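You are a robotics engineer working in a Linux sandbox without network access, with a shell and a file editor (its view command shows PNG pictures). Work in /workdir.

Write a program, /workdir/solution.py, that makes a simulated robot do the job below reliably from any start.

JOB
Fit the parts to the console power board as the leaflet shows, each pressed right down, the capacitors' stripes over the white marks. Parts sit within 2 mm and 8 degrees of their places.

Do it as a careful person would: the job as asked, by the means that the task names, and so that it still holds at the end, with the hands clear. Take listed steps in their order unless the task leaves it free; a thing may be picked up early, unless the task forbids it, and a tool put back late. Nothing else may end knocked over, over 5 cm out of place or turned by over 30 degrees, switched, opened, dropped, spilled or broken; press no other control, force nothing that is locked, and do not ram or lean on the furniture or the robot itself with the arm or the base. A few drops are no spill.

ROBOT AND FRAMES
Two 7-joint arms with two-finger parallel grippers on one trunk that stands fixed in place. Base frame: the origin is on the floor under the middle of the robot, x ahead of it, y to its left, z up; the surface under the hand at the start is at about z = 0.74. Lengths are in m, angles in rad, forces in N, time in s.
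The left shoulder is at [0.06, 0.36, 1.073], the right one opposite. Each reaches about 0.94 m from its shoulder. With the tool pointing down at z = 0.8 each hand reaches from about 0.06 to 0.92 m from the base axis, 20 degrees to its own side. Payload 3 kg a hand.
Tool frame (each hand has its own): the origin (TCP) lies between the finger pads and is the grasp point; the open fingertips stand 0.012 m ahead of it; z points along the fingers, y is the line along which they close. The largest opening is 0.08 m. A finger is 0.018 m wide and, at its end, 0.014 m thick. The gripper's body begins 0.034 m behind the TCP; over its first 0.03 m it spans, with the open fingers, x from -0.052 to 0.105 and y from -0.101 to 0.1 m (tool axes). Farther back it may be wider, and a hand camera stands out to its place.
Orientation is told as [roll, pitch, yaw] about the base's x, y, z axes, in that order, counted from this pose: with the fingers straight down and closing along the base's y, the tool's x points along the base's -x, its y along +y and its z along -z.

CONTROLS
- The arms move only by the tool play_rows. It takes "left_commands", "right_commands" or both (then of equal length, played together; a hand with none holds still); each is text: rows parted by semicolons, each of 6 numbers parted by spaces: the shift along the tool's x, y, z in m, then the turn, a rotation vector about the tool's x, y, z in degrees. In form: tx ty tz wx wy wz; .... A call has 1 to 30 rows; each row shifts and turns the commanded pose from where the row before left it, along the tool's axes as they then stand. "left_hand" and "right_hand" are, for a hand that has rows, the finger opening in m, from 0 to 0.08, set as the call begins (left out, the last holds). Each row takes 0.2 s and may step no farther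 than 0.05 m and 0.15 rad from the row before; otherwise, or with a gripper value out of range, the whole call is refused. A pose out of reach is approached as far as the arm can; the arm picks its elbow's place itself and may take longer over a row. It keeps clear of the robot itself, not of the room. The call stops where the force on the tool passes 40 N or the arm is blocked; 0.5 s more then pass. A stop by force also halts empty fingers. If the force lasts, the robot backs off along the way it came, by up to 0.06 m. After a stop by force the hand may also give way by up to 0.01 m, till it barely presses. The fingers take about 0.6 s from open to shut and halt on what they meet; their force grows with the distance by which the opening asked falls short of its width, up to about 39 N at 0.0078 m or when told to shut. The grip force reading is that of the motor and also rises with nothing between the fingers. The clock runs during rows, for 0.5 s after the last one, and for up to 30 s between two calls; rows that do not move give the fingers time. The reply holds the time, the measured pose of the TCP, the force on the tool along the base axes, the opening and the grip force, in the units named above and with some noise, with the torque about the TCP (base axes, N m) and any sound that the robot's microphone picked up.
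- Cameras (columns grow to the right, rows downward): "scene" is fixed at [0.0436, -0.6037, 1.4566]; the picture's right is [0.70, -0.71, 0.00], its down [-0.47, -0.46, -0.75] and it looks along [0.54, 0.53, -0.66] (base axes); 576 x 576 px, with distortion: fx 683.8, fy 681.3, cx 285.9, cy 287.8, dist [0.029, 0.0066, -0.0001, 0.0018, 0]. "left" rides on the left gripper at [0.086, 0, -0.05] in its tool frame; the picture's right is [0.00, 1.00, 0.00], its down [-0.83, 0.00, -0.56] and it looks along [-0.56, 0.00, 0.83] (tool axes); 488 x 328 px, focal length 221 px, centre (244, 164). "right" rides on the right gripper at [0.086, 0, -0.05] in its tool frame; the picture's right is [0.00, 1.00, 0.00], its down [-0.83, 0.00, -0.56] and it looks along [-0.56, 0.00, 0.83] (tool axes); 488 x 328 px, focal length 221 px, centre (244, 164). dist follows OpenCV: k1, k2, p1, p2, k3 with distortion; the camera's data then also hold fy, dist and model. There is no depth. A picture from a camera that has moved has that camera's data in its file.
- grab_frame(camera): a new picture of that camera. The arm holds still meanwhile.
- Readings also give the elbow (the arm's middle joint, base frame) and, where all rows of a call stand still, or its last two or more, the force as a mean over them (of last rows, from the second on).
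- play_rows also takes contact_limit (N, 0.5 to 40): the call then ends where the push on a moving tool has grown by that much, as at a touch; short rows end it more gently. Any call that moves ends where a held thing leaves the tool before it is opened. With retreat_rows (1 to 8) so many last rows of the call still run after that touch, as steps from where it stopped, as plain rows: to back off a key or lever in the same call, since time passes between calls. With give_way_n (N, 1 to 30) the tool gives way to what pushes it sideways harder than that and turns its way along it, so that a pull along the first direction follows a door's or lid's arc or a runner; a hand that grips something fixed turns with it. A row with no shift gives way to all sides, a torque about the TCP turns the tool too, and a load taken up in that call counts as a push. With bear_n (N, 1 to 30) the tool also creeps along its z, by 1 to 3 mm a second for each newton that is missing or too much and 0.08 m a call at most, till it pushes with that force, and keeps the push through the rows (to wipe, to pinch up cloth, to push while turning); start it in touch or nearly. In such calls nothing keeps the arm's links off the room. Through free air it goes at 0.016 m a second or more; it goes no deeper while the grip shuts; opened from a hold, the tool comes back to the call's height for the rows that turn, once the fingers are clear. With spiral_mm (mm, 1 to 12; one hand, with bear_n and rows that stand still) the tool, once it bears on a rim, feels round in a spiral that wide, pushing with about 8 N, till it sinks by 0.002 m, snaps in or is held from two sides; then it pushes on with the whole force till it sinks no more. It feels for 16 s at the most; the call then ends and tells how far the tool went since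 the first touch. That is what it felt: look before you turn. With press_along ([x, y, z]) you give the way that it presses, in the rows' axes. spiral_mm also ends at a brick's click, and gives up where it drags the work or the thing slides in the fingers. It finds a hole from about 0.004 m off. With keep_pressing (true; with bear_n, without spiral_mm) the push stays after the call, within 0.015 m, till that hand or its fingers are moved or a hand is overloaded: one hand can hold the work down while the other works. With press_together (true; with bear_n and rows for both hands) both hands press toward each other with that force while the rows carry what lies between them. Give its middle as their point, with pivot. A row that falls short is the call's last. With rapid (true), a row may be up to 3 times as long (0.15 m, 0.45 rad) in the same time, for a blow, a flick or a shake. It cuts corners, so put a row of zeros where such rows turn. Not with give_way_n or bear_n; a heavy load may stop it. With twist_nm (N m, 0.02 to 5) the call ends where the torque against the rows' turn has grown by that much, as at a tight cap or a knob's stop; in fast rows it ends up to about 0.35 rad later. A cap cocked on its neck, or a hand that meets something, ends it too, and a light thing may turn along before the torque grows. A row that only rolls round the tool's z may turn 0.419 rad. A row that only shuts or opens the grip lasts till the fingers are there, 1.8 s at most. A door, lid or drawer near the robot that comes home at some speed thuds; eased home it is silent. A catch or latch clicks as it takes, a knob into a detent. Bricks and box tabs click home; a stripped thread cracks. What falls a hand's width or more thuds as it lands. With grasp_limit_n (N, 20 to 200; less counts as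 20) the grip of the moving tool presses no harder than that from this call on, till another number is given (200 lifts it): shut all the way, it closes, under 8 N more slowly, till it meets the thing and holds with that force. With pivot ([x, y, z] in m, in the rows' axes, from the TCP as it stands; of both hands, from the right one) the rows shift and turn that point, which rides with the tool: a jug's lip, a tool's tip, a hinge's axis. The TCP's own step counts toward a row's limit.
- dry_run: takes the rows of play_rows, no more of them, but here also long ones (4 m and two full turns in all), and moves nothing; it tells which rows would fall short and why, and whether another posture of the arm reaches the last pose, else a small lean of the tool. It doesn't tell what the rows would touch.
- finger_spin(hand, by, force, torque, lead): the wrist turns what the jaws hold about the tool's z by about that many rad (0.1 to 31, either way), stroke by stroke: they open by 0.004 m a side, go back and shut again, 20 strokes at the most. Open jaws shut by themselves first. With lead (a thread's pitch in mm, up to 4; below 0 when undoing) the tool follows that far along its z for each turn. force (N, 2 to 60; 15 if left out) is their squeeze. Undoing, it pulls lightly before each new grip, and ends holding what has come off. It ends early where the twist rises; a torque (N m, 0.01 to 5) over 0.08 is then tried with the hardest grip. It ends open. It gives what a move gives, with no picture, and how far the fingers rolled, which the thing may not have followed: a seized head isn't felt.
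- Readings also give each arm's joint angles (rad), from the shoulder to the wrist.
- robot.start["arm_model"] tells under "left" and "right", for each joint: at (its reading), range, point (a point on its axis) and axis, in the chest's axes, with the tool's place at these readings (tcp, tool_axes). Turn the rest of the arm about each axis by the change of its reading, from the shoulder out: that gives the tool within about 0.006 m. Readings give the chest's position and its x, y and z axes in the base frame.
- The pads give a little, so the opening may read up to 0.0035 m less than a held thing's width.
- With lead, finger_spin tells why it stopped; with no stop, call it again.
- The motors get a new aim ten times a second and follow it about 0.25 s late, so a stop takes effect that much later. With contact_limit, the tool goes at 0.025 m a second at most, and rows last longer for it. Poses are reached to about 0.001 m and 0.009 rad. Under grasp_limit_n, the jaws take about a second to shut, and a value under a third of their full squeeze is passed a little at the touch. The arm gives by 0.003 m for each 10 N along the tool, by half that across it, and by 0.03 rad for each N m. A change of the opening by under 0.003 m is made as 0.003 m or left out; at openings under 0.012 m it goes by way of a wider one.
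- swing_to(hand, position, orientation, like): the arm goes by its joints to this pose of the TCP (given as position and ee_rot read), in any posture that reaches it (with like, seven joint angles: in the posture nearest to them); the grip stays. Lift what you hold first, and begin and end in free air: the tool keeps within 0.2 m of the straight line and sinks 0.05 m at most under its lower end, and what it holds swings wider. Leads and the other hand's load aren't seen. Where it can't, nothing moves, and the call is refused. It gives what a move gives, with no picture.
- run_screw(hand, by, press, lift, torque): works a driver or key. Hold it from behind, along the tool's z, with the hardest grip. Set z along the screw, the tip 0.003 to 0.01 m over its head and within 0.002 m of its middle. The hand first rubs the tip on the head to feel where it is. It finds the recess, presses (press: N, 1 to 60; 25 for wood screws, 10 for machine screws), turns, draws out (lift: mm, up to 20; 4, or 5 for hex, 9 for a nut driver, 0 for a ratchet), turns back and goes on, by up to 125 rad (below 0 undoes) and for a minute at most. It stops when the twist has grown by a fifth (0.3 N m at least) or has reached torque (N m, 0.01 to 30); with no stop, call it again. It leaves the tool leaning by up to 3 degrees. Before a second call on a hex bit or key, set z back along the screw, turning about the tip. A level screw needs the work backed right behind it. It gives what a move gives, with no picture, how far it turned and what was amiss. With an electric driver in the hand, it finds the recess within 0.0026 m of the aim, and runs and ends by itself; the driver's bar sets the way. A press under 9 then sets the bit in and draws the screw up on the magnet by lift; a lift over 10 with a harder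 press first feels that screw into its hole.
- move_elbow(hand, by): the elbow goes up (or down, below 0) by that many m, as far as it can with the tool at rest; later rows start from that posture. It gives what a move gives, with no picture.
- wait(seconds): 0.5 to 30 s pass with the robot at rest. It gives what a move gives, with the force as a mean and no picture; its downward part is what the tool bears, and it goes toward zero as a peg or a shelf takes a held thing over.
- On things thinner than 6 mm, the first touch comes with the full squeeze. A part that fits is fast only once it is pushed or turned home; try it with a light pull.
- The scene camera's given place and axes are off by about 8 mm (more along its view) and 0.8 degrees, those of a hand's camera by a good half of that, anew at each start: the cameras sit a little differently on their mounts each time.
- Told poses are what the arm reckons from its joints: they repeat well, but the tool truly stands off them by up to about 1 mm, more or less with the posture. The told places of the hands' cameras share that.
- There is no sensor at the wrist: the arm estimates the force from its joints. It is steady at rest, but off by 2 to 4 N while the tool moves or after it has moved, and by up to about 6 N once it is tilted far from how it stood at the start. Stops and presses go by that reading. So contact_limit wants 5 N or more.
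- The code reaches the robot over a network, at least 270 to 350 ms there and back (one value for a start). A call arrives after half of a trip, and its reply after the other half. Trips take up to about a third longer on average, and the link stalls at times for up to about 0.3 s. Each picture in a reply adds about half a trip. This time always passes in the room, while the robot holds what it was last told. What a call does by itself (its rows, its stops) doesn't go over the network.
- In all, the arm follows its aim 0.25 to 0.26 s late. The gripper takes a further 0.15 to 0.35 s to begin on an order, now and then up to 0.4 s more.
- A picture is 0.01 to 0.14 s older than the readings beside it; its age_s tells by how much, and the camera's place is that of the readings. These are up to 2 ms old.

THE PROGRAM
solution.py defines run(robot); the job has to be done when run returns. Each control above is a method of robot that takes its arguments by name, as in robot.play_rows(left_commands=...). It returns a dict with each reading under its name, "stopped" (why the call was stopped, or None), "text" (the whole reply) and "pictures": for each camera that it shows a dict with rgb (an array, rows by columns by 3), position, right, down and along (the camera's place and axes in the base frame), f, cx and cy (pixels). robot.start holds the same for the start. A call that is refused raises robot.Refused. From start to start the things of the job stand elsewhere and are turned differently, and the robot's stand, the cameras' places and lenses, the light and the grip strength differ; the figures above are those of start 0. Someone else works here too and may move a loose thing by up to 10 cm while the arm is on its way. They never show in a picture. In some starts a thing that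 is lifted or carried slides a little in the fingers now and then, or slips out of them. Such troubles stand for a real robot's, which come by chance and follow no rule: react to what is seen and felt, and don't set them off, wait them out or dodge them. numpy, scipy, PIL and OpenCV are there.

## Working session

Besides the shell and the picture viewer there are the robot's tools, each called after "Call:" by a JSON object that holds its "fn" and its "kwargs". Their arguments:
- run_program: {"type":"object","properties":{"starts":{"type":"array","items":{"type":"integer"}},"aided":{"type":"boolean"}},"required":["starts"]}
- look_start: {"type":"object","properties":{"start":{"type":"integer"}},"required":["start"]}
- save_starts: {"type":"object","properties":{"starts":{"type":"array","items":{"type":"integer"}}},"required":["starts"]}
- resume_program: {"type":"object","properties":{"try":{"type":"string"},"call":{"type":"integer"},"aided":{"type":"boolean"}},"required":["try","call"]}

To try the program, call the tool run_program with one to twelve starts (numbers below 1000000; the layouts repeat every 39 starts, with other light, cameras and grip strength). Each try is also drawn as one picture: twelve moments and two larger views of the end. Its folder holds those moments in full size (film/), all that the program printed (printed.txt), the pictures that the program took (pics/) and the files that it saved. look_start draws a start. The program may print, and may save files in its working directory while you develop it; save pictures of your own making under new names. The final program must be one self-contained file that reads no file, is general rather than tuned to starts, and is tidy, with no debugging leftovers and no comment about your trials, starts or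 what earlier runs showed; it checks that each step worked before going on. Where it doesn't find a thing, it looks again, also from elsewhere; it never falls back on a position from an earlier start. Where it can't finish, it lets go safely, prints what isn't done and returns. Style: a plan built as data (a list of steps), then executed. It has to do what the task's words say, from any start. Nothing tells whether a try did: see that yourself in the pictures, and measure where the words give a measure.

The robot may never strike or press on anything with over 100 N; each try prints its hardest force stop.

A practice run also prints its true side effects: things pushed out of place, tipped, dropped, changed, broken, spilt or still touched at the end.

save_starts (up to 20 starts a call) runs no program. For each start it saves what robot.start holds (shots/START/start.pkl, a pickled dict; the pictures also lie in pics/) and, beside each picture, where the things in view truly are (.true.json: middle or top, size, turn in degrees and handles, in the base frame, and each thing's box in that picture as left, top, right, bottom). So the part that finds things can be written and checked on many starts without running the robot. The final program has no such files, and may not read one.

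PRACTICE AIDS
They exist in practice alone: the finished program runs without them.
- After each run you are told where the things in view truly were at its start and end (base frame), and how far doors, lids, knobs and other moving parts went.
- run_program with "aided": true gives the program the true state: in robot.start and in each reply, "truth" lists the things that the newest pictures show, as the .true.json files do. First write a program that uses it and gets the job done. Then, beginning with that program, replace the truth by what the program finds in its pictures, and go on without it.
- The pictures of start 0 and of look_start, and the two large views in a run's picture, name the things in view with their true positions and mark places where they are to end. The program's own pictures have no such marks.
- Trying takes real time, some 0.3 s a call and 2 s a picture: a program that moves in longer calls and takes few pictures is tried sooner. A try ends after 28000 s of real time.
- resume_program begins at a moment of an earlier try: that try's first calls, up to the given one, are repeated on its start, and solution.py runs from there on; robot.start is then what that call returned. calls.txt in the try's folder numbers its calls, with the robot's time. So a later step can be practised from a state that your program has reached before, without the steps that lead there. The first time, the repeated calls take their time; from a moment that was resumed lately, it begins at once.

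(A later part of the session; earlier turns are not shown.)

```bash
cd /workdir; cat src/75_grasps.py
```

```text
# ---------------------------------------------------------------------------- choosing grasps

TIP = 12 * MM
NARROWEST = 13 * MM                         # the gripper takes a detour to any opening below this
PICK_PLAYS = ((7 * MM, 0.0), (5 * MM, 0.15), (3 * MM, 0.5), (2 * MM, 1.2))    # room beside each finger, and its cost
SEAT_PLAYS = ((5 * MM, 0.0), (3.5 * MM, 0.15), (2.2 * MM, 0.5))
SET_DOWN_COST = 2.5
CLEARING_COST = 5.0                         # of laying a neighbour aside
DRAG_COST = 8.0                             # a part that is dragged by its top often stays behind or jams
STUCK_COST = 22.0                           # of a part that has to be shoved again before it can be taken
PUSHING_TIPS = ((0.0, (-14.4, 14.4)), (OPEN, (40, 54.4)), (OPEN, (-54.4, -40)))    # both shut, or either one
APPROACH = 45 * MM                          # the last, straight stretch of the way to a grasp
HAND_WAY = replace(HAND_BODY, centres=HAND_BODY.centres - APPROACH / 2 * Z, halves=HAND_BODY.halves + APPROACH / 2 * Z)


@dataclass(eq=False)
class Grasp:
    """A way to hold a part: the tool's pose in the part's frame."""
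    pose: np.ndarray
    width: float
    hold: float                 # from 0 to 1, how much of the pads bears on the part
    cost: float = 0.0
    opening: float = OPEN       # before it is taken, or after it is let go
    rough: bool = False         # it is only good for moving the part to a free place


@dataclass(eq=False)
class Shove:
    """A way to move a part over the table with a fingertip: the tool's pose before it touches."""
    start: np.ndarray
    opening: float
    cost: float
    drags: bool = False         # the fingertip bears on the top of the part


class Flat:
    """A pair of opposite sides of a part: a frame midway between them, whose y is the closing direction."""

    def __init__(self, extents, rotation, cost=0.0):
        self.half = extents.reach(rotation.T)[0]
        self.frame = pose(extents.centres[0], rotation)
        self.width = round(2 * self.half[1], 4)
        self.cost = cost

    def grasps(self, directions, points):
        """Grasps with the fingers at these angles from straight down the part, and these grasp points (x, z)."""
        poses = np.array([pose((x, 0, z), turn(Y, angle) @ FINGERS_DOWN) for angle, (x, z) in zip(directions, points)])
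        return [Grasp(self.frame @ T, self.width, hold, self.cost) for T, hold in zip(poses, self.hold(poses))]

    def hold(self, poses):
        """How well pads at these poses in this frame cover the sides, if they come down a little amiss."""
        steps = (np.arange(12) + 0.5) / 6 - 1
        points = np.array([(x, 0, z) for x in steps * self.half[0] for z in steps * self.half[2]])
        x, _, z = np.moveaxis((points - poses[:, None, :3, 3]) @ poses[:, :3, :3], -1, 0) / MM
        inside = np.clip(np.minimum(6.5 - np.abs(x), np.minimum(9.5 - z, z + 6)) / 2 + 0.5, 0, 1)
        area = 4 * self.half[0] * self.half[2] / MM ** 2
        return np.minimum(inside.mean(1) * area / min(110, 0.42 * area), 1)


def side_flat(kind, angle):
    rotation = turn(Z, angle)
    if kind.round:
        return Flat(solid(1, kind.size[0] / 2, (1, kind.size[2])).at(pose(rotation=rotation)), rotation)
    extents = solid(*kind.flats[round(angle / 90 + 1) % 2])
    return Flat(extents, rotation, 0.4 * (extents.reach(rotation.T)[0, 0] < 4 * MM))


def side_flats(kind):
    return [side_flat(kind, angle) for angle in range(0, 360, 15 if kind.round else 90)]


@cache
def top_grasps(name):
    """Grasps from the top of a part, upright or leaning a little."""
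    grasps = []
    for flat in side_flats(KINDS[name]):
        for lean in (0, 20, -20):
            back = turn(Y, lean)[[0, 2], 2]
            points = [(0, flat.half[2] - cover * MM + 3 * MM) + 9 * MM * back for cover in np.arange(4.5, 19.1, 1.5)]
            for grasp in flat.grasps([lean] * len(points), points):
                grasp.cost += 2.5 * (1 - grasp.hold) + 3 * (grasp.hold < 0.35) + 0.05 * abs(lean) + 4 * grasp.pose[2, 3]
                grasps += [grasp] if grasp.hold > 0.15 else []
    return grasps


def table_grasps(part, shallow=False):
    """Grasps that come down on a part as it lies; `shallow` ones take it with the very tips of the fingers."""
    kind, down = KINDS[part.name], -part.pose[2, :3]
    flats = side_flats(kind)
    if kind.round and abs(down[2]) < 0.9:
        rolls = (0, 6, -6, 12, -12) if shallow else (0, 10, -10)
        flats = [side_flat(kind, np.degrees(np.arctan2(down[1], down[0])) + roll + half) for roll in rolls for half in (0, 180)]
    grasps = []
    for flat in flats:
        x, y, z = down @ flat.frame[:3, :3]
        if abs(y) > 0.5:
            continue
        plumb = np.degrees(np.arctan2(-x, -z))
        square = 90 * round(plumb / 90)
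        across, along = (flat.half[[0, 2]] if square % 180 == 0 else flat.half[[2, 0]])
        sideways, back = turn(Y, square)[[0, 2]][:, [0, 2]].T
        beyond = across + (1 if shallow else 4) * MM
        offsets = np.arange(-beyond, beyond + 0.1 * MM, 1.5 * MM) if square % 180 else np.arange(-2, 3) * 3 * MM
        if kind.round and square % 180 == 0:
            offsets = [0.0]
        if along < 2 * MM:
            depths = np.array([4.5, 3.5, 2.5, 1.5, 0.5, -0.5, -1.5] if shallow else [8, 6, 4.5, 3]) * MM
        else:
            depths = np.array([7, 6, 5, 4, 3, 2] if shallow else [17, 14, 12, 10.5, 9, 7.5, 6, 4.5, 3.5]) * MM
            depths = depths[depths < max(2 * along, 9 * MM)] - along
        for lean in (0, 12, -12, 24, -24, 36, -36):
            if abs(square + lean - plumb) > 40:
                continue
            shaft = 9 * MM * turn(Y, square + lean)[[0, 2], 2]
            choices = list(itertools.product(offsets, depths))
            points = [offset * sideways + (3 * MM - depth) * back + shaft for offset, depth in choices]
            for grasp, (offset, depth) in zip(flat.grasps([square + lean] * len(points), points), choices):
                grasp.cost += (1.2 * (1 - grasp.hold) + 0.012 * abs(lean) + 0.008 * abs(square + lean - plumb) + 2 * abs(y)
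                               + (0 if square % 180 else 60 * abs(offset)))
                grasp.cost += shallow * (2 + 300 * (depths[0] - depth) + 150 * max(0.0, abs(offset) - across + 6 * MM))
                grasps += [grasp] if shallow or grasp.hold > 0.22 else []
    return grasps


def rough_grasps(part):
    """Grasps from any side, askew or end to end, which count on the pads to turn the part square.

    End to end, a pad has to meet a pin squarely, or it may wedge itself between two."""
    kind, body, grasps = KINDS[part.name], part_solids(part.name).at(part.pose), []
    pins = apply(part.pose, [(x * MM, y * MM, -PIN_LENGTH * MM) for x, y in kind.pins]) - part.middle
    for yaw, pitch, roll in itertools.product(range(0, 360, 15), (0, 15, -15, 30, -30), (0, 12, -12)):
        rotation = pointing(yaw, pitch) @ turn(X, roll)
        x, y, z = np.abs(rotation[:, 1] @ part.pose[:3, :3])
        askew = np.degrees(np.arccos(min(1.0, max(np.hypot(x, y) if kind.round else max(x, y), z))))
        low, high = body.extent(rotation[:, 1])
        midway = (low + high) / 2 - rotation[:, 1] @ part.middle
        squared = pins @ part.pose[:3, :2] @ part.pose[:3, :2].T @ rotation[:, 0]
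        for aside, back in itertools.product(np.array([0, 4, -4, 7, -7]) * MM, np.array([4, 6.5, 9, 10.5, 12]) * MM):
            on_pin = all(np.abs(offsets - aside).min() < 5.2 * MM for offsets in (pins @ rotation[:, 0], squared))
            if askew < 32 and (z < 0.7 or on_pin or kind.round):
                T = inverse(part.pose) @ pose(part.middle + rotation @ (aside, midway, -back), rotation)
                cost = 0.04 * askew + 0.012 * abs(pitch) + 0.03 * abs(roll) + 120 * abs(aside) + 150 * back + 0.5 * z
                grasps.append(Grasp(T, round(high - low, 3), 0.0, cost + 1.5 * z * (not kind.round), rough=True))
    return grasps


def with_room(grasps, part_pose, obstacles, plays, margin=1.4 * MM):
    """Those grasps for which the hand has room at a pose of the part, each with the opening that there is room for."""
    kept = []
    for width in {grasp.width for grasp in grasps}:
        group = [grasp for grasp in grasps if grasp.width == width]
        poses = part_pose @ np.array([grasp.pose for grasp in group])
        body = gaps(HAND_WAY, poses, obstacles, 10 * MM)
        left = np.flatnonzero(body > margin + 2.6 * MM)
        for play, cost in plays:
            opening = max(width + 2 * play, NARROWEST)
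            fingers = finger_solids(opening, width, max(0.5 * play - 1.5 * MM, 0.0))
            free = gaps(fingers, poses[left], obstacles, 2 * MM) > margin
            kept += [replace(group[i], cost=group[i].cost + cost + 80 * (10 * MM - body[i]), opening=opening) for i in left[free]]
            left = left[~free]
    return sorted(kept, key=lambda grasp: grasp.cost)


def within_reach(arm, grasps, part_pose):
    """The grasps that an arm can reach, and leave upward, with the strain added to their cost."""
    strains, kept = {}, []
    for grasp in grasps:
        T = part_pose @ grasp.pose
        key = tuple(np.round(T[:3, :3], 2).ravel())
        if key not in strains:
            strains[key] = max(arm.strain_at(shifted(T, lift * Z)) for lift in (-5 * MM, 0.06)) + 0.5 * arm.bad_luck(T)
        kept += [replace(grasp, cost=grasp.cost + 1.5 * strains[key])] if np.isfinite(strains[key]) else []
    return sorted(kept, key=lambda grasp: grasp.cost)


def seats(bench, place):
    """The poses in which a part is right on its footprint."""
    halves = (0, 180) if KINDS[PLACES[place][0]].either_way else (0,)
    return [bench.seat(place) @ pose(rotation=turn(Z, half)) for half in halves]


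def seatings(bench, arm, place, grasps, margin=1.4 * MM):
    """The ways in which an arm can set a part on its footprint with these grasps: (grasp, seat), best first."""
    upright = [grasp for grasp in grasps if grasp.pose[2, 2] < -0.87 + 30 * (1.4 * MM - margin)]
    obstacles = bench.obstacles(*bench.candidates(PLACES[place][0]))
    ways = [(grasp, seat) for seat in seats(bench, place)
            for grasp in within_reach(arm, with_room(upright, seat, obstacles, SEAT_PLAYS, margin), seat)]
    return sorted(ways, key=lambda way: way[0].cost)


def best_pair(giving, taking, margin):
    """The cheapest grasps of two hands on one part that leave each other room: (cost, giving, taking)."""
    best = (np.inf, None, None)
    giving = [grasp for grasp in giving if grasp.pose[2, 2] > -0.5 and abs(grasp.pose[2, 1]) < 0.5]
    for width in {grasp.width for grasp in giving}:
        group = [grasp for grasp in giving if grasp.width == width]
        poses, costs = np.array([grasp.pose for grasp in group]), np.array([grasp.cost for grasp in group])
        fingers = finger_solids(max(width + 7 * MM, NARROWEST), width)
        for second in taking:
            left = np.flatnonzero(costs + second.cost < best[0])
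            opening = max(second.width + 8 * MM, NARROWEST)
            other = finger_solids(opening, second.width).at(second.pose)
            left = left[gaps(fingers[[0, 3]], poses[left], other[[0, 3]], 2 * margin) > margin][:60]
            other += HAND_BODY.at(second.pose)
            left = left[gaps(fingers, poses[left], other, 2 * margin) > margin]
            left = left[gaps(HAND_BODY, poses[left], other, 3 * margin) > 2 * margin]
            if len(left):
                best = (costs[left[0]] + second.cost, group[left[0]], replace(second, opening=opening))
    return best


def push_headings(part):
    """The headings in which a part may be shoved, each with its cost: a can goes best along its axis."""
    x, y, _ = [axis for axis in part.pose[:3, :3].T if abs(axis[2]) < 0.75][-1]
    rolls = KINDS[part.name].round and abs(part.pose[2, 2]) < 0.75
    costs = (0, 3, 4, 3) if rolls else (0, 1, 0, 1)
    return sorted(((np.degrees(np.arctan2(y, x)) + 45 * i, costs[i % 4]) for i in range(8)), key=lambda way: way[1])


def clear_of(part, ways):
    """Those shoves, all of one opening, that begin without touching the part."""
    hand, body = HAND_BODY + finger_solids(ways[0].opening), part_solids(part.name).at(part.pose)
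    return list(itertools.compress(ways, gaps(hand, [way.start for way in ways], body, 3 * MM) > 1.5 * MM))


def pushes(part, heading, opening, sides):
    """Ways to set a fingertip that spans these sides just behind a part."""
    direction, across = turn(Z, heading)[:, :2].T
    body = part_solids(part.name).at(part.pose)
    (floor, top), rear = body.extent(Z), body.extent(direction)[0]
    heights = np.unique(np.clip(floor + np.array([2, 7, 12.5]) * MM, floor + 2 * MM, top - 4 * MM))
    ways = []
    for quarter, lean, roll in itertools.product(range(0, 360, 90), (0, -15, -30, 15, 30), (0, 15, -15)):
        rotation = turn(across, lean) @ turn(direction, roll) @ pointing(heading + quarter)
        tip = solid(8.8, sides, (8, 12)).at(pose(rotation=rotation))
        middle, cost = across @ (part.middle - tip.centres[0]), 0.02 * abs(lean) + 0.03 * abs(roll) + 4 * opening
        for height, aside in itertools.product(heights, np.array([0, 3.5, -3.5, 6.5, -6.5]) * MM):
            point = (rear - 4 * MM - tip.extent(direction)[1], middle + aside, height - tip.extent(Z)[0])
            ways.append(Shove(pose(turn(Z, heading) @ point, rotation), opening, cost + 150 * abs(aside) + 60 * (height - floor)))
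    return clear_of(part, ways)


def drags(part, opening, sides):
    """Ways to set a fingertip that spans these sides just over the middle of a part."""
    over, ways = np.r_[part.middle[:2], part_solids(part.name).at(part.pose).extent(Z)[1] + 4 * MM], []
    for yaw, pitch, roll in itertools.product(range(0, 360, 15), (0, 15, -15, 30, -30), (0, 12, -12)):
        rotation, end = pointing(yaw, pitch) @ turn(X, roll), solid(6, sides, (12, 12))
        lowest = rotation @ (end.centres[0] - np.sign(np.round(rotation[2], 3)) * end.halves[0])
        cost = DRAG_COST + 0.02 * abs(pitch) + 0.05 * abs(roll) + 4 * opening
        ways.append(Shove(pose(over - lowest, rotation), opening, cost, drags=True))
    return clear_of(part, ways)


def can_drag(part, heading):
    """Whether a part that is pulled by its top would slide, rather than roll or topple."""
    direction, across = turn(Z, heading)[:, :2].T
    body = part_solids(part.name).at(part.pose)
    rolls = KINDS[part.name].round and abs(across @ part.pose[:3, 2]) > 0.3
    return np.ptp(body.extent(Z)) < np.ptp(body.extent(direction)) and not rolls


def unhindered(ways, shift, obstacles):
    """Those shoves, all of one opening, for which the hand has room when it has come this far."""
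    if not ways:
        return []
    poses = np.array([shifted(way.start, shift - 4 * MM * way.drags * Z) for way in ways])
    free = gaps(HAND_WAY + finger_solids(ways[0].opening), poses, obstacles, 3 * MM) > 1.5 * MM
    return list(itertools.compress(ways, free))


class Planner:
    """Chooses the hand and the grasp with which to take a part for one footprint."""

    def __init__(self, bench, arms, place, detour):
        self.bench, self.arms, self.place = bench, arms, place
        self.name = PLACES[place][0]
        self.detour = detour                # the cost of laying the part down and taking it anew
        self.finals = {arm.hand: [grasp for grasp, _ in seatings(bench, arm, place, top_grasps(self.name))] for arm in arms}

    def choose(self, part):
        """The cheapest way to begin: (cost, arm, grasp); the cost is infinite if the part cannot be taken."""
        obstacles = self.bench.obstacles(part)
        best = self.best_of(with_room(table_grasps(part), part.pose, obstacles, PICK_PLAYS), part)
        if best[0] > self.detour + 2:
            tight = with_room(table_grasps(part, True), part.pose, obstacles, PICK_PLAYS, 0.0)
            best = min(best, self.best_of(tight, part), key=lambda option: option[0])
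        return best

    def snatch(self, part):
        """The best rough grasp, for a part that lies too awkwardly for a proper one: (cost, arm, grasp)."""
        cost, *way = self.best_of(with_room(rough_grasps(part), part.pose, self.bench.obstacles(part), PICK_PLAYS), part)
        return cost + (1.8 if KINDS[part.name].round else 3.0), *way

    def best_of(self, roomy, part):
        for T in inverse(part.pose) @ np.reshape(self.bench.fumbles, (-1, 4, 4)):
            alike = [distance(T, grasp.pose) < 15 * MM and abs(T[:3, 1] @ grasp.pose[:3, 1]) > 0.94 for grasp in roomy]
            roomy = [replace(grasp, cost=grasp.cost + 0.6 * failed) for grasp, failed in zip(roomy, alike)]
        options = [(np.inf, None, None)]
        for arm in self.arms:
            grasps = within_reach(arm, roomy, part.pose)
            options += [(self.detour + grasp.cost, arm, grasp) for grasp in grasps[:1]]
            if not grasps or grasps[0].rough:
                continue
            keen = [replace(grasp, cost=grasp.cost + 1.3 * (1 - grasp.hold) + 2.5 * np.hypot(*grasp.pose[:2, 2]))
                    for grasp in grasps]
            for direct, _ in seatings(self.bench, arm, self.place, keen)[:1]:
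                options.append((direct.cost, arm, next(grasp for grasp in grasps if grasp.pose is direct.pose)))
            cost, giving, _ = best_pair(grasps, self.finals[OTHER[arm.hand]], 2.6 * MM)
            options.append((cost, arm, giving))
        return min(options, key=lambda option: option[0])

    def for_litter(self, part):
        """A planner for taking a part that only has to be laid aside."""
        return Planner(self.bench, self.arms, next(place for place, (kind, _) in PLACES.items() if kind == part.name), 0.0)

    def blocker(self, part):
        """The neighbour that it pays most to lay aside before taking a part: (cost, neighbour)."""
        best, loose = (np.inf, None), self.bench.loose
        for other in self.bench.near(part.middle, 55 * MM):
            if other.name != part.name and self.detour:
                cost = CLEARING_COST * (1 + other.planted) + min(self.for_litter(other).choose(other)[0], STUCK_COST)
                self.bench.loose = [each for each in loose if each is not other]
                cost += min(self.choose(part)[0], STUCK_COST - 3)
                self.bench.loose = loose
                best = min(best, (cost, other), key=lambda option: option[0])
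        return best

    def push(self, part):
        """The best way to shove a part to where it can be taken: (cost, arm, shove, shift)."""
        obstacles, body = self.bench.obstacles(part), part_solids(part.name)
        raised = shifted(part.pose, 2 * MM * Z)
        tightest = min(0.0, gaps(body, raised, obstacles)[0]) - 1 * MM
        best, from_above = (np.inf, None, None, None), [drags(part, *tip) for tip in PUSHING_TIPS]
        for heading, penalty in push_headings(part):
            groups = [pushes(part, heading, *tip) for tip in PUSHING_TIPS] + from_above * int(can_drag(part, heading))
            for step in range(23):
                shift = step * 5 * MM * turn(Z, heading) @ X
                effort = penalty + 0.1 * step + (self.bench.risk(part, shift) if step else 0.0)
                if effort >= best[0] or gaps(body, shifted(raised, shift), obstacles)[0] < tightest:
                    break
                groups = [unhindered(ways, shift, obstacles) for ways in groups]
                if step % 3 == 1 and step > 1:
                    cost, arm, way = self.easiest(sum(groups, []), shift)
                    if cost + effort < best[0]:
                        cost += effort + self.cost_after(part, shift)
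                        best = min(best, (cost, arm, way, shift), key=lambda option: option[0])
        return best

    def easiest(self, ways, shift):
        """The shove that an arm makes best: (cost, arm, shove)."""
        best = (np.inf, None, None)
        for way, arm in itertools.product(sorted(ways, key=lambda way: way.cost), self.arms):
            if way.cost < best[0]:
                strain = arm.strain_at(way.start) + arm.strain_at(shifted(way.start, shift)) + 0.8 * arm.bad_luck(way.start)
                best = min(best, (way.cost + strain, arm, way), key=lambda option: option[0])
        return best

    def cost_after(self, part, shift):
        """What it would cost to take a part that has been pushed so far and has come to lie level."""
        home, level = part.pose, shifted(levelled(part), shift)
        drop = part_solids(part.name).at(level).extent(Z)[0] - min(self.bench.levels(part.middle + shift, 1 * MM))
        part.pose = shifted(level, -drop * Z) if angle_between(home, level) > 8 or drop > 4 * MM else shifted(home, shift)
        cost = self.choose(part)[0]
        if cost > self.detour + 3.5:
            room = gaps(solid(1, 1, (20, 60)), pose(part.middle), self.bench.obstacles(part), 0.08)[0]
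            cost = min(cost, self.snatch(part)[0] + 1.5, STUCK_COST - 100 * room)
        part.pose = home
        return cost


def handling_spots(bench, name):
    """Points of the mat over which to handle a part, with their costs; what can roll is safest among the pads."""
    rolls = name == "disc varistor" or KINDS[name].round
    spots = [((0.0, -0.06), 1.0 if rolls else 0.0)]
    spots += [((u, v), cost) for u in (-0.185, 0.185) for v, cost in ((0.04, 0.25 - 0.25 * rolls), (-0.02, 0.3))]
    points = [(apply(bench.tray, (*spot, 0)), cost) for spot, cost in spots]
    return sorted(((point, cost + abs(point[1])) for point, cost in points), key=lambda item: item[1])


def meeting_pose(bench, giver, giving, taker, taking):
    """A pose of a part in the air at which two arms can hold it with these grasps, or None."""
    inward, outward = giving.pose[:3, 2], taking.pose[:3, 2]
    across, down = outward - inward, outward + inward
    ups = [-down] if np.linalg.norm(down) > 0.7 else [turn(across / np.linalg.norm(across), angle) @ taking.pose[:3, 0]
                                                      for angle in range(0, 360, 45)]
    tilts = sorted(itertools.product((0, 20, -20), (0, -25, 15), (0, 25, -25)), key=lambda tilt: np.abs(tilt).sum())
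    heights = np.array([0.07, 0.085, 0.10, 0.12, 0.15, 0.18])
    stops = [(arm, grasp.pose @ pose(-back * Z)) for arm, grasp in ((giver, giving), (taker, taking)) for back in (0, APPROACH)]
    hands = (HAND_BODY + finger_solids(taking.opening)).at([stop for _, stop in stops])
    obstacles, best = bench.obstacles(), (np.inf, None)
    for (spot, risk), (roll, pitch, swing), up in itertools.product(handling_spots(bench, giver.load.name), tilts, ups):
        penalty = risk + 0.004 * (abs(roll) + abs(pitch) + abs(swing))
        if penalty >= best[0]:
            continue
        rotation = turn(Z, swing) @ turn(Y, pitch) @ turn(X, roll) @ frame(giver.side * Y, Z) @ frame(across, up).T
        poses = [pose(spot + height * Z - rotation @ taking.pose[:3, 3], rotation) for height in heights]
        wrists = heights - heights[0] - spot[2] + min(apply(poses[0] @ stop, -0.21 * Z)[2] for _, stop in stops)
        costs = penalty + 7 * (heights - heights[0]) + 3 * np.maximum(0.0, 0.23 - wrists)
        costs[(wrists < 0.17) | (gaps(hands, poses, obstacles) < 15 * MM)] = np.inf
        cost, T = costs.min(), poses[np.argmin(costs)]
        for arm, stop in stops:
            cost += 0.5 * arm.strain_at(T @ stop) + 0.2 * arm.bad_luck(T @ stop) if cost < best[0] else np.inf
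        best = min(best, (cost, T), key=lambda option: option[0])
    return best[1]


def resting_pitches(load):
    """Pitches of the tool at which a held part would rest on the table: on its side, or on pins that stand wide."""
    axis = load.pose[:3, 2]
    if abs(axis[1]) > 0.7:
        return [0.0]
    sides = [sign * np.cross(Y, axis) for sign in (1, -1)]
    sides += [-axis] if np.ptp(KINDS[load.name].pins, axis=0).min() > 12 else []
    return sorted((np.degrees(np.arctan2(-x, z)) for x, _, z in sides if z > -0.2), key=abs)
```

```bash
cd /workdir; export OMP_NUM_THREADS=1 OPENBLAS_NUM_THREADS=1; cat t72.py; grep -h -B3 -A6 "slipped out" runs/0[2-3][0-9]_*/trace.txt | grep -E "search round|review|TROUBLE the part slipped" | cut -c1-150 | head -80
```

```text
from off import *
def show(run,a,b):
    L=readlog(run); h='left' if 'left_commands' in L[a][1] else 'right'; p0=np.array(L[a][2][h+'_position'])
    for j in range(a-1,b):
        r=L[j][2]
        if 'truth' not in r or h+'_position' not in r: continue
        p=np.array(r[h+'_position'])
        T=[t for t in r['truth'] if 'centre' in t and 'board' not in t['name'] and t['size'][0]<0.1]
        if not T: continue
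        t=min(T,key=lambda t:np.linalg.norm(np.array(t['centre'])-p0+[0,0,0.01]))
        b=[t for t in r['truth'] if 'power board' in t['name']]
        b=b and b[0]
        print('   ',j,'tool',np.round(p*1e3,1),r[h+'_contact_force'],round(r[h+'_opening']*1e3,1),t['name'][:9],np.round(np.array(t['centre'])*1e3).astype(int),t['yaw'],'tilt',t['tilt'],'| board',b and (np.round(np.array(b['centre'])*1e3).astype(int),b['yaw'],b['tilt']),'snap' in r['text'])
if __name__=='__main__':
    show(sys.argv[1],int(sys.argv[2]),int(sys.argv[3]))
[631 1267s cpu176] TROUBLE the part slipped out of the left hand
[631 1267s cpu177] search round large capacitor [435.85 179.3  747.74]
[650 1308s cpu190]   review large capacitor [444.55 175.38 757.83] [-0.61  0.8  -0.01] 229 0.3 False 0
[508 982s cpu136] TROUBLE the part slipped out of the left hand
[508 982s cpu137] search round small capacitor [622.88 167.99 748.1 ]
[523 1011s cpu149]   review small capacitor [608.32 136.98 762.72] [-0.45 -0.29 -0.85] 179 0.43 False 188
[672 1277s cpu166] TROUBLE the part slipped out of the left hand
[672 1277s cpu167] search round large capacitor [496.27 116.39 747.87]
[696 1317s cpu178]   review large capacitor [440.82  88.03 759.95] [-0.96 -0.29 -0.01] 212 0.27 False 277
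[239 410s cpu55] TROUBLE the part slipped out of the right hand
[239 410s cpu55] search round film capacitor [464.34   0.29 748.42]
[262 463s cpu61]   review film capacitor [471.6   40.8  762.32] [0.32 0.03 0.95] 165 0.41 False 999
[541 1002s cpu134] TROUBLE the part slipped out of the right hand
[541 1002s cpu135] search round small capacitor [442.84  -3.71 748.42]
[559 1035s cpu143]   review small capacitor [462.57 -14.31 755.23] [-0.57 -0.82 -0.01] 186 0.44 False 245
[656 1244s cpu176] TROUBLE the part slipped out of the right hand
[656 1244s cpu177] search round small capacitor [514.64 146.99 748.42]
[673 1275s cpu185]   review small capacitor [422.84  88.31 756.69] [ 0.14 -0.99 -0.01] 176 0.42 False 351
[447 870s cpu102] TROUBLE the part slipped out of the right hand
[447 870s cpu102] search round small capacitor [ 575.37 -185.02  747.91]
[462 894s cpu109]   review small capacitor [ 571.31 -227.3   755.79] [-0.62 -0.78  0.  ] 162 0.39 False 293
[379 719s cpu98] TROUBLE the part slipped out of the left hand
[379 719s cpu99] search round small capacitor [565.08 215.74 747.46]
[394 750s cpu118]   review small capacitor [548.23 192.24 760.3 ] [ 0.89 -0.18  0.41] 145 0.36 False 122
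[321 624s cpu103] TROUBLE the part slipped out of the right hand
[321 624s cpu103] search round transformer [ 416.28 -178.61  748.24]
[337 654s cpu112]   review transformer [ 413.41 -179.7   769.24] [0.01 0.01 1.  ] 549 0.51 False 169
[611 1263s cpu227] TROUBLE the part slipped out of the right hand
[611 1263s cpu227] search round transistor heat sink [486.78 -91.41 748.24]
[626 1286s cpu234]   review transistor heat sink [ 465.09 -110.72  755.12] [-0.01  1.    0.01] 428 0.38 False 474
[685 1444s cpu285] TROUBLE the part slipped out of the right hand
[685 1444s cpu285] search round transistor heat sink [ 462.78 -112.21  748.24]
[703 1476s cpu293]   review transistor heat sink [468.95 -87.18 755.31] [0.   1.   0.01] 481 0.43 False 486
[861 1821s cpu348] TROUBLE the part slipped out of the left hand
[861 1821s cpu348] search round large capacitor [461.62  -2.69 748.24]
[878 1855s cpu358]   review large capacitor [457.44  -2.74 758.8 ] [ 0.97  0.26 -0.02] 204 0.26 False 110
[366 727s cpu139] TROUBLE the part slipped out of the right hand
[366 727s cpu139] search round transformer [ 575.2  -358.81  748.09]
[381 751s cpu152]   review transformer [ 615.94 -387.95  759.55] [-0.23 -0.97 -0.08] 524 0.5 False 150
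[137 245s cpu46] TROUBLE the part slipped out of the left hand
[137 245s cpu46] search round mains connector [595.78 289.13 747.8 ]
[152 275s cpu63]   review mains connector [597.65 285.01 757.29] [ 1.   -0.01 -0.01] 221 0.44 False 442
[379 703s cpu103] TROUBLE the part slipped out of the right hand
[379 703s cpu103] search round transformer [660.82 -19.03 747.8 ]
[394 732s cpu117]   review transformer [646.62 -29.86 786.91] [0.01 0.03 1.  ] 669 0.62 False 210
[599 1238s cpu188] TROUBLE the part slipped out of the left hand
[599 1238s cpu188] search round transistor heat sink [ 519.33 -122.46  748.07]
[619 1274s cpu193]   review transistor heat sink [ 501.3  -158.57  755.07] [0.   1.   0.01] 495 0.43 False 619
[733 1502s cpu218] TROUBLE the part slipped out of the right hand
[733 1502s cpu218] search round large capacitor [ 679.57 -321.34  748.07]
[748 1525s cpu225]   review large capacitor [ 672.44 -329.19  763.18] [ 0.94  0.22 -0.25] 212 0.28 False 181
[214 402s cpu57] TROUBLE the part slipped out of the right hand
[214 402s cpu57] search round film capacitor [ 510.4  -136.03  747.87]
[229 425s cpu63]   review film capacitor [ 517.22 -124.92  755.3 ] [-0.15  0.99 -0.02] 353 0.62 False 999
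[454 875s cpu137] TROUBLE the part slipped out of the left hand
[454 875s cpu137] search round copper choke [413.6   22.73 747.87]
[454 884s cpu126] TROUBLE the part slipped out of the right hand
[454 884s cpu126] search round small capacitor [464.7  135.47 748.07]
[478 937s cpu136]   review small capacitor [ 486.97 -169.55  755.96] [ 0.99 -0.16 -0.  ] 100 0.24 False 51
[468 869s cpu128] TROUBLE the part slipped out of the left hand
[468 869s cpu129] search round small capacitor [676.56 249.29 748.29]
[484 903s cpu143]   review small capacitor [679.01 247.45 756.07] [ 0.9  -0.43 -0.01] 119 0.29 False 177
[329 621s cpu89] TROUBLE the part slipped out of the left hand
[329 621s cpu90] search round copper choke [598.09 214.75 748.06]
[346 664s cpu99]   review copper choke [659.19 177.68 757.91] [-0.02  1.    0.02] 296 0.39 False 999
```

View /workdir/runs/039_start172/film.png

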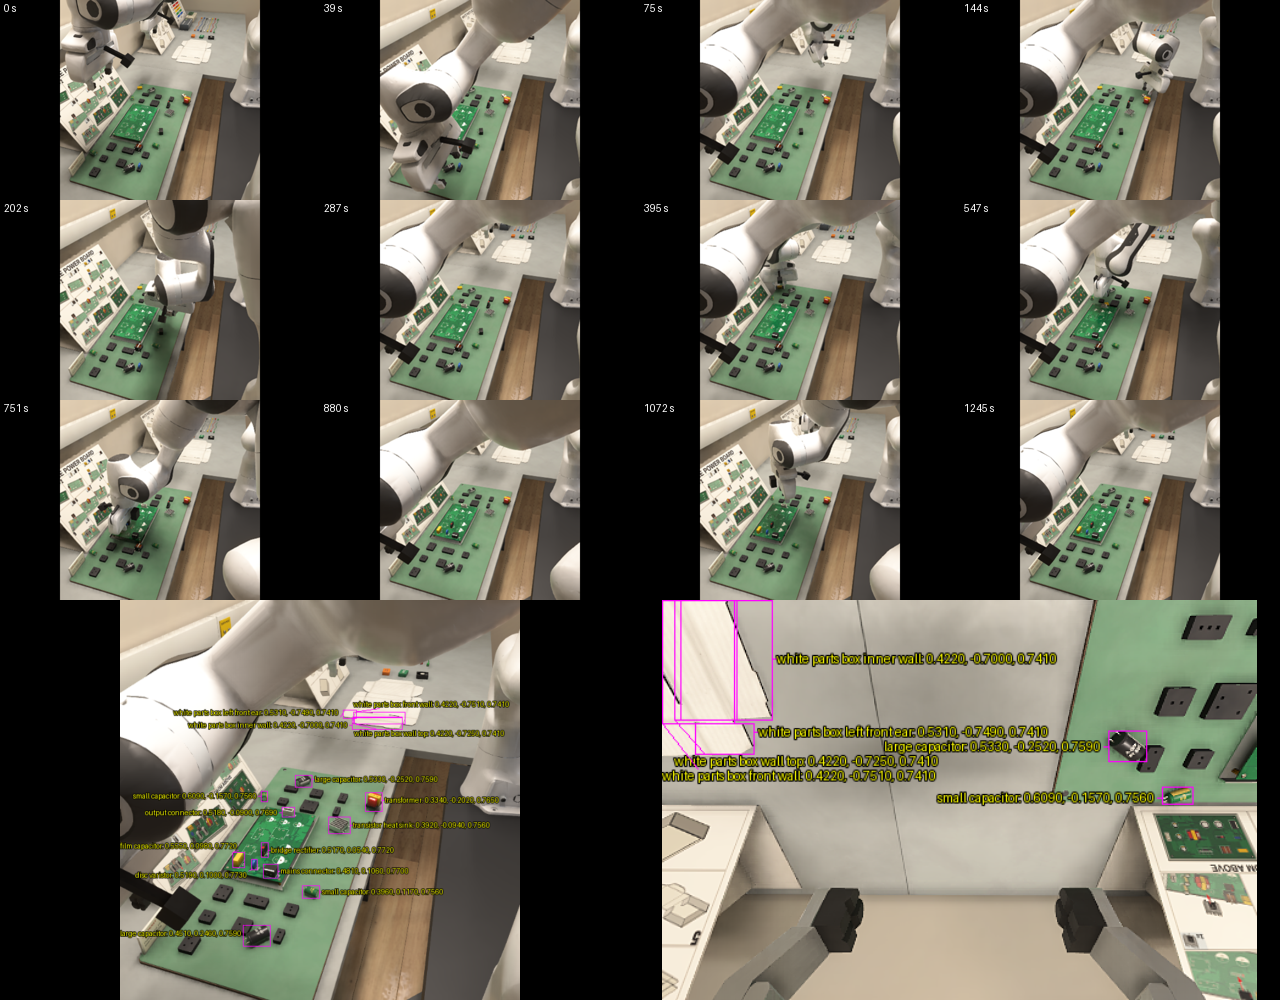

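```bash
cd /workdir; cat src/00_head.py src/10_geom.py src/20_models.py src/60_solids.py
```

```text
"""Fit the thirteen parts to the console power board in the order of the leaflet.

Poses are 4 x 4 matrices in the base frame, in metres; the shape tables are in millimetres.
A part's own frame has its origin in the middle of the underside of its body, z up (the pins
point along -z), and x and y along the board's x and y when it is fitted.
"""
import itertools
from contextlib import suppress
from dataclasses import dataclass, replace
from functools import cache

import cv2
import numpy as np
from scipy.optimize import least_squares
from scipy.spatial.transform import Rotation

MM = 1e-3
HANDS = ("left", "right")
OTHER = {"left": "right", "right": "left"}
SIDE = {"left": 1.0, "right": -1.0}
X, Y, Z = np.eye(3)


# ---------------------------------------------------------------------------------- geometry

FINGERS_DOWN = np.diag([-1.0, 1.0, -1.0])


def pose(position=(0, 0, 0), rotation=None):
    T = np.eye(4)
    T[:3, 3] = position
    if rotation is not None:
        T[:3, :3] = rotation
    return T


def inverse(T):
    return pose(-T[:3, :3].T @ T[:3, 3], T[:3, :3].T)


def apply(T, points):
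    return np.asarray(points) @ T[:3, :3].T + T[:3, 3]


def turn(axis, degrees):
    """Rotation matrix about a unit axis."""
    return cv2.Rodrigues(np.asarray(axis, float) * np.radians(degrees))[0]


def from_vector(v):
    """Pose from a shift and a rotation vector."""
    return pose(v[:3], cv2.Rodrigues(np.array(v[3:], float))[0])


def to_vector(T):
    return np.r_[T[:3, 3], Rotation.from_matrix(T[:3, :3]).as_rotvec()]


def angle_between(A, B):
    """Angle in degrees between the orientations of two poses."""
    return np.degrees(np.arccos(np.clip((np.sum(A[:3, :3] * B[:3, :3]) - 1) / 2, -1, 1)))


def distance(A, B):
    return np.linalg.norm(A[:3, 3] - B[:3, 3])


def shifted(T, shift):
    """The pose moved along the base axes."""
    return pose(T[:3, 3] + shift, T[:3, :3])


def frame(z, x):
    """Rotation with this z axis and its x axis as near to x as can be."""
    z = np.asarray(z, float) / np.linalg.norm(z)
    x = np.asarray(x, float) - np.dot(x, z) * z
    x /= np.linalg.norm(x)
    return np.column_stack([x, np.cross(z, x), z])


def pointing(yaw=0.0, pitch=0.0):
    """Tool orientation: fingers down, pitched (camera up is positive), then yawed."""
    return turn(Z, yaw) @ turn(Y, pitch) @ FINGERS_DOWN


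def between(A, B, share):
    """The pose at that share of the straight way from A to B."""
    spin = Rotation.from_matrix(A[:3, :3].T @ B[:3, :3]).as_rotvec()
    return pose(A[:3, 3] + share * (B[:3, 3] - A[:3, 3]), A[:3, :3] @ cv2.Rodrigues(share * spin)[0])


# -------------------------------------------------------------------------- shapes of things

# Colour of each material beside the mat, and how much darker or brighter it may show.
MATERIALS = {
    "mat": ((0.78, 1.00, 0.75), 0.55, 1.2),
    "table": ((1.10, 1.10, 1.08), 0.6, 1.2),
    "black": ((0.50, 0.48, 0.49), 0.3, 1.4),
    "white": ((1.65, 1.60, 1.45), 0.5, 1.15),
    "metal": ((1.35, 1.33, 1.28), 0.4, 1.5),
    "pin": ((1.40, 1.35, 1.18), 0.55, 1.5),
    "mirror": ((1.10, 1.20, 1.05), 0.5, 1.6),
    "yellow": ((1.50, 1.22, 0.25), 0.5, 1.25),
    "gold": ((1.25, 1.10, 0.50), 0.5, 1.25),
    "red": ((1.35, 0.38, 0.35), 0.5, 1.25),
    "copper": ((1.05, 0.45, 0.15), 0.45, 1.3),
    "brown": ((1.15, 0.80, 0.50), 0.5, 1.2),
    "blue": ((0.35, 0.70, 1.25), 0.45, 1.25),
    "green": ((0.36, 0.80, 0.42), 0.45, 1.25),
    "stripe": ((1.30, 1.30, 1.20), 0.5, 1.25),
    "white print": ((0.90, 0.88, 0.85), 0.5, 1.3),
    "gold print": ((0.75, 0.92, 0.45), 0.5, 1.25),
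    "grey": ((1.00, 0.99, 0.94), 0.1, 2.2),
    "finger": ((1.30, 1.30, 1.30), 0.35, 1.5),
}
PIN_LENGTH = 7.0


def prism(axis, outline, low, high, material, top=None, smooth=False):
    """Faces of a convex prism; the outline runs anticlockwise in the two axes after `axis`.

    A face is (corners, material, group); the faces of a group are taken to shade alike."""
    outline = np.asarray(outline, float)
    lower, upper = (np.roll(np.column_stack([np.full(len(outline), h), outline]), axis, 1) for h in (low, high))
    faces = [(upper, top or material, None), (lower[::-1], material, None)]
    for i in range(len(outline)):
        corners = np.array([lower[i - 1], lower[i], upper[i], upper[i - 1]])
        faces.append((corners, material, "round" if smooth else None))
    return faces


def box(x, y, z, material, top=None):
    """Faces of a box; a side given as one number reaches that far both ways."""
    (x0, x1), (y0, y1), (z0, z1) = ((-s, s) if np.isscalar(s) else s for s in (x, y, z))
    return prism(2, [(x0, y0), (x1, y0), (x1, y1), (x0, y1)], z0, z1, material, top)


def ring(radius, count, centre=(0, 0)):
    arc = 2 * np.pi * (np.arange(count) + 0.5) / count
    return np.add(centre, radius * np.column_stack([np.cos(arc), np.sin(arc)]))


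def rounded(half_a, half_b, radius, centre=(0, 0)):
    corners = ring(radius * 1.03, 12)
    return corners + np.sign(corners) * (half_a - radius, half_b - radius) + centre


def sleeve_print(radius, middle, spread, low, high, material):
    """A patch on the side of an upright can, `spread` degrees to both sides of `middle`."""
    arc = np.radians(np.linspace(middle - spread, middle + spread, 7))
    rim = (radius + 0.1) * np.column_stack([np.cos(arc), np.sin(arc)])
    return [(np.array([[*a, low], [*b, low], [*b, high], [*a, high]]), material, f"print {middle}")
            for a, b in zip(rim, rim[1:])]


def can(radius, height, sleeve, stripe, text, second_line):
    band = sleeve_print(radius, -90, 32, 0.135 * height, height, stripe)
    fold = [(np.vstack([corners[[3, 2]], corners[[2, 3]] * (0.7, 0.7, 1)]) + 0.2 * Z, stripe, None) for corners, _, _ in band]
    lines = [face for middle in (0, 180) for spread, low in ((49, 0.58), (second_line, 0.41))
             for face in sleeve_print(radius, middle, spread, low * height, (low + 0.13) * height, text)]
    return (prism(2, ring(radius, 24), 0, height, sleeve, smooth=True)
            + prism(2, ring(0.8 * radius, 12), height, height + 0.1, "mirror")[:1] + band + fold + lines)


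class Shape:
    """Faces made ready for drawing."""

    def __init__(self, faces):
        self.corners = np.vstack([corners for corners, _, _ in faces]) * MM
        ends = np.cumsum([len(corners) for corners, _, _ in faces])
        self.spans = list(zip(np.r_[0, ends[:-1]], ends))
        normals = np.array([np.cross(c[1] - c[0], c[2] - c[1]) for c, _, _ in faces], float)
        self.normals = normals / np.linalg.norm(normals, axis=1, keepdims=True)
        self.anchors = self.corners[[first for first, _ in self.spans]]
        keys = [(material, group or tuple(np.round(normal, 1) + 0))
                for (_, material, group), normal in zip(faces, self.normals)]
        groups = list(dict.fromkeys(keys))
        self.labels = np.array([groups.index(key) + 1 for key in keys])
        self.materials = [material for material, _ in groups]


@dataclass
class Kind:
    """One kind of part: the size of its body, its pins and its looks."""
    size: tuple
    pins: tuple
    faces: list
    distinct: float                 # the share of its outline that it usually explains in a picture
    round: bool = False
    either_way: bool = False        # it looks and fits the same after half a turn
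    ribbed: bool = False            # its ribs show even where its colour is that of the table
    pattern: float = 0.08           # the least share of its outline that shows a fine pattern, as no shadow does
    flats: tuple = None             # the boxes whose sides the fingers meet, closing along x and along y

    def __post_init__(self):
        self.flats = self.flats or ((self.size[0] / 2, self.size[1] / 2, (0, self.size[2])),) * 2
        legs = [(corners, material, "round") for pin in self.pins for corners, material, _ in
                prism(2, ring(0.8, 6, pin), 0.4 - PIN_LENGTH, 0, "pin")]
        self.shape, self.body = Shape(self.faces + legs), Shape(self.faces)
        self.middle = np.array([0, 0, self.size[2] / 2]) * MM


KINDS = {
    "output connector": Kind(
        (12, 26, 14), ((0, -8), (0, 0), (0, 8)),
        box(5.9, 12.7, (0, 14), "white") + box((5.9, 8), 3.8, (6, 11.5), "brown")
        + box(3.1, 10.5, (14, 14.1), "black")[:1], 0.55,
        flats=(((-6, 8), 3.8, (6, 11.5)), (6, 13, (0, 14)))),
    "mains connector": Kind(
        (18, 24, 16), ((5, -7), (5, 7), (-5, 0)),
        box(8.6, 11.6, (0, 15.7), "black") + box((-8.2, -4.2), 10.8, (15.7, 15.9), "white")[:1], 0.3),
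    "film capacitor": Kind(
        (26, 11, 19), ((-11.25, 0), (11.25, 0)),
        box(13, 5.5, (0, 19), "yellow"), 0.6, either_way=True),
    "disc varistor": Kind(
        (18, 6, 20), ((-5, 0), (5, 0)),
        prism(1, ring(9, 16, (11, 0)), -2, 2, "blue", smooth=True)
        + prism(1, ring(7.8, 16, (11, 0)), -3, 3, "blue", smooth=True)
        + box(7, 2, (0, 5), "blue"), 0.4,
        either_way=True, flats=((9, 2, (3, 15)), (6.5, 3, (5, 19)))),
    "bridge rectifier": Kind(
        (22, 6, 19), ((-7.5, 0), (-2.5, 0), (2.5, 0), (7.5, 0)),
        prism(1, [(0, -11), (15, -11), (19, -7), (19, 11), (0, 11)], -2.5, 2.5, "black")
        + box((-6.5, -0.5), 2.2, (18.9, 19.1), "red"), 0.12,
        flats=((11, 2.5, (0, 15)), (11, 2.5, (0, 19)))),
    "copper choke": Kind(
        (26, 20, 25), ((-9, -6.5), (-9, 6.5), (9, -6.5), (9, 6.5)),
        box(13, 10, (0, 2.5), "black") + box((-12, -9.5), 7, (2.5, 24), "black")
        + box((9.5, 12), 7, (2.5, 24), "black") + box(1.2, 10, (2.5, 25), "white")
        + prism(0, ring(9, 16, (0, 14)), -9.5, 9.5, "copper", smooth=True), 0.4,
        either_way=True, flats=((12, 7, (0, 24)), (2, 10, (0, 25)))),
    "transformer": Kind(
        (34, 30, 28), ((-13, -11), (-13, 11), (13, -5), (13, 5)),
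        box(17, 15, (0, 3), "black") + prism(2, rounded(16, 10.5, 4), 3, 24, "red", smooth=True)
        + box(6, 15, (3, 28), "yellow") + box((-13.5, -9), 6.5, (23.9, 24.1), "white"), 0.48,
        flats=((16, 7, (3, 24)), (6, 15, (0, 28)))),
    "small capacitor": Kind(
        (16, 16, 25), ((0, -3.75), (0, 3.75)),
        can(8, 25, "green", "gold", "gold print", 28), 0.2, round=True),
    "transistor heat sink": Kind(
        (36, 14, 32), ((-12.5, 0), (12.5, 0), (0, -4.5)),
        box(18, (-2, 1), (0, 32), "metal") + box(6, (-7, -2), (3, 19), "black")
        + [face for x in np.linspace(-17.3, 17.3, 7) for face in box((x - 0.7, x + 0.7), (1, 9), (0, 32), "metal")], 0.4,
        ribbed=True, flats=((18, (-2, 9), (0, 32)), (18, (-7, 9), (0, 32)))),
    "large capacitor": Kind(
        (22, 22, 36), ((0, -5), (0, 5)),
        can(11, 36, "black", "stripe", "white print", 41), 0.22, round=True, pattern=0.3),
}

# The footprints printed on the board, from the middle of its upper face.
PLACES = {
    "J2": ("output connector", (99, 2)),
    "J1": ("mains connector", (-96, -34)),
    "C1": ("film capacitor", (-88, 40)),
    "RV1": ("disc varistor", (-90, 4)),
    "D1": ("bridge rectifier", (-44, 2)),
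    "L1": ("copper choke", (-44, 38)),
    "T1": ("transformer", (26, -4)),
    "C4": ("small capacitor", (68, 36)),
    "C5": ("small capacitor", (68, 2)),
    "C6": ("small capacitor", (68, -32)),
    "Q1": ("transistor heat sink", (12, 42)),
    "C2": ("large capacitor", (-54, -34)),
    "C3": ("large capacitor", (-16, -34)),
}


# The tray, from the middle of its mat: its foam pads (middle, size) and the ticket on it.
TRAY_HALF = np.array([0.33, 0.15])
MAT_THICKNESS, PAD_HEIGHT, BOARD_HEIGHT = 8 * MM, 9 * MM, 18 * MM
PADS = [((-280, 80), (32, 26)), ((-220, 80), (24, 24)), ((-160, 80), (34, 28)), ((160, 80), (24, 24)),
        ((220, 80), (19, 34)), ((-220, 10), (30, 30)), ((-160, 10), (22, 44)), ((160, 10), (42, 38)),
        ((220, 10), (30, 30)), ((-220, -60), (26, 14)), ((-160, -60), (24, 24)), ((160, -60), (30, 14)),
        ((220, -60), (34, 22))]
BOARD_HALF = np.array([0.119, 0.069])


def finger_shape(opening):
    """Both fingers in the tool frame."""
    tip = [(-6, -8.7), (9.3, -8.7), (12, -6), (12, 6), (9.3, 8.7), (-6, 8.7)]
    faces = []
    for side in (1, -1):
        gap = opening / MM / 2
        for low, high, material in ((0, 8.6, "black"), (8.6, 14.3, "finger")):
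            faces += prism(1, tip, *sorted(side * (gap + y) for y in (low, high)), material)
        for outline, half in (([(19, -26), (26, -26), (14.5, -6), (8, -6)], 9.5),
                              ([(13, -40), (26, -40), (26, -26), (13, -26)], 10.5)):
            faces += prism(0, ((np.array(outline) + (gap, 0)) * (side, 1))[::side], -half, half, "finger")
    return Shape(faces)


# --------------------------------------------------------------------------------- clearances

FAR = 30 * MM


@dataclass
class Solids:
    """Boxes, and cylinders about their own z axis, for checking clearances."""
    centres: np.ndarray
    axes: np.ndarray
    halves: np.ndarray
    round: np.ndarray

    def __add__(self, other):
        return Solids(*(np.concatenate(pair) for pair in zip(vars(self).values(), vars(other).values())))

    def __getitem__(self, index):
        return Solids(*(column[index] for column in vars(self).values()))

    def at(self, poses):
        """The solids at one pose, or at each of several."""
        poses = np.reshape(poses, (-1, 1, 4, 4))
        centres = (poses[..., :3, :3] @ self.centres[..., None])[..., 0] + poses[..., :3, 3]
        return Solids(centres.reshape(-1, 3), (poses[..., :3, :3] @ self.axes).reshape(-1, 3, 3),
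                      np.tile(self.halves, (len(poses), 1)), np.tile(self.round, len(poses)))

    def extent(self, direction):
        """The least and the greatest reach of all the solids along a direction."""
        middles, spans = self.centres @ direction, self.reach(np.reshape(direction, (1, 3)))[:, 0]
        return np.min(middles - spans), np.max(middles + spans)

    def reach(self, directions):
        """How far each solid reaches from its centre along each of its directions."""
        spans = np.abs(directions @ self.axes) * self.halves[:, None]
        return np.where(self.round[:, None], np.hypot(spans[..., 0], spans[..., 1]) + spans[..., 2], spans.sum(-1))


def solid(x, y, z, round=False):
    """One solid from its extents in mm; a side given as one number reaches that far both ways."""
    ends = np.array([(-side, side) if np.isscalar(side) else side for side in (x, y, z)]) * MM
    return Solids(ends.mean(1)[None], np.eye(3)[None], np.diff(ends).T / 2, np.array([round]))


NOTHING = solid(0, 0, 0)[:0]


def gaps(moving, poses, fixed, far=FAR):
    """For each pose of the moving solids, a lower bound of their distance to the fixed ones, `far` at most."""
    placed = moving.at(poses)
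    if not len(placed.round):
        return np.zeros(0)
    spans = placed.reach(np.eye(3))
    low, high = (placed.centres - spans).min(0) - far, (placed.centres + spans).max(0) + far
    fixed = fixed[np.all(np.abs(fixed.centres - (low + high) / 2) < fixed.reach(np.eye(3)) + (high - low) / 2, 1)]
    result = np.full(len(placed.round), far)
    apart = np.abs(placed.centres[:, None] - fixed.centres)
    apart -= spans[:, None] + fixed.reach(np.eye(3))
    first, second = np.nonzero(apart.max(-1) < far)
    for start in range(0, len(first), 4000):
        a, b = placed[first[start:start + 4000]], fixed[second[start:start + 4000]]
        offset = (b.centres - a.centres)[:, None]
        own, other = a.axes.transpose(0, 2, 1), b.axes.transpose(0, 2, 1)
        radial = [offset - np.sum(offset * axes[:, 2:], -1, keepdims=True) * axes[:, 2:] for axes in (own, other)]
        directions = np.concatenate([own, other, *radial, np.cross(own[:, :, None], other[:, None]).reshape(-1, 9, 3)], 1)
        length = np.linalg.norm(directions, axis=-1)
        spaces = np.abs(np.sum(directions * offset, -1)) - a.reach(directions) - b.reach(directions)
        spaces = np.where(length > 1e-4, spaces / np.maximum(length, 1e-4), -1)
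        np.minimum.at(result, first[start:start + 4000], spaces.max(1))
    return result.reshape(-1, len(moving.round)).min(1)


HAND_BODY = (solid(21, 101, (-97, -34)) + solid((-52, -22), 15, (-80, -45))
             + solid((72, 106), 15, (-78, -47)) + solid((20, 75), 15, (-88, -58))
             + solid(45, 45, (-230, -97), round=True) + solid(22, 101, (-140, -97)))


@cache
def finger_solids(opening, narrowest=None, spare=0.0):
    """The room that the fingers take at one opening, or on their way to a narrower one; `spare` widens them."""
    outer, inner = opening / MM / 2, (opening if narrowest is None else narrowest) / MM / 2
    fingers = NOTHING
    for side in (1, -1):
        for half, start, end, z in ((8.8, 0, 14.4, (-6, 12)), (9.5, 0, 20.3, (-16, -6)), (10.5, 6, 26, (-34, -16))):
            fingers += solid(half + spare / MM, sorted((side * (inner + start), side * (outer + end))), z)
    return fingers


@cache
def part_solids(name, with_pins=True):
    kind = KINDS[name]
    body = solid(kind.size[0] / 2, kind.size[1] / 2, (0, kind.size[2]), kind.round)
    bounds = np.abs(body.centres) + body.halves + 1e-6
    for flat in (solid(*sides) for sides in kind.flats):
        if np.any(np.abs(flat.centres) + flat.halves > bounds):
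            body += flat
    (x0, y0), (x1, y1) = np.min(kind.pins, 0) - 0.8, np.max(kind.pins, 0) + 0.8
    return body + solid((x0, x1), (y0, y1), (-PIN_LENGTH, 0)) if with_pins else body
```

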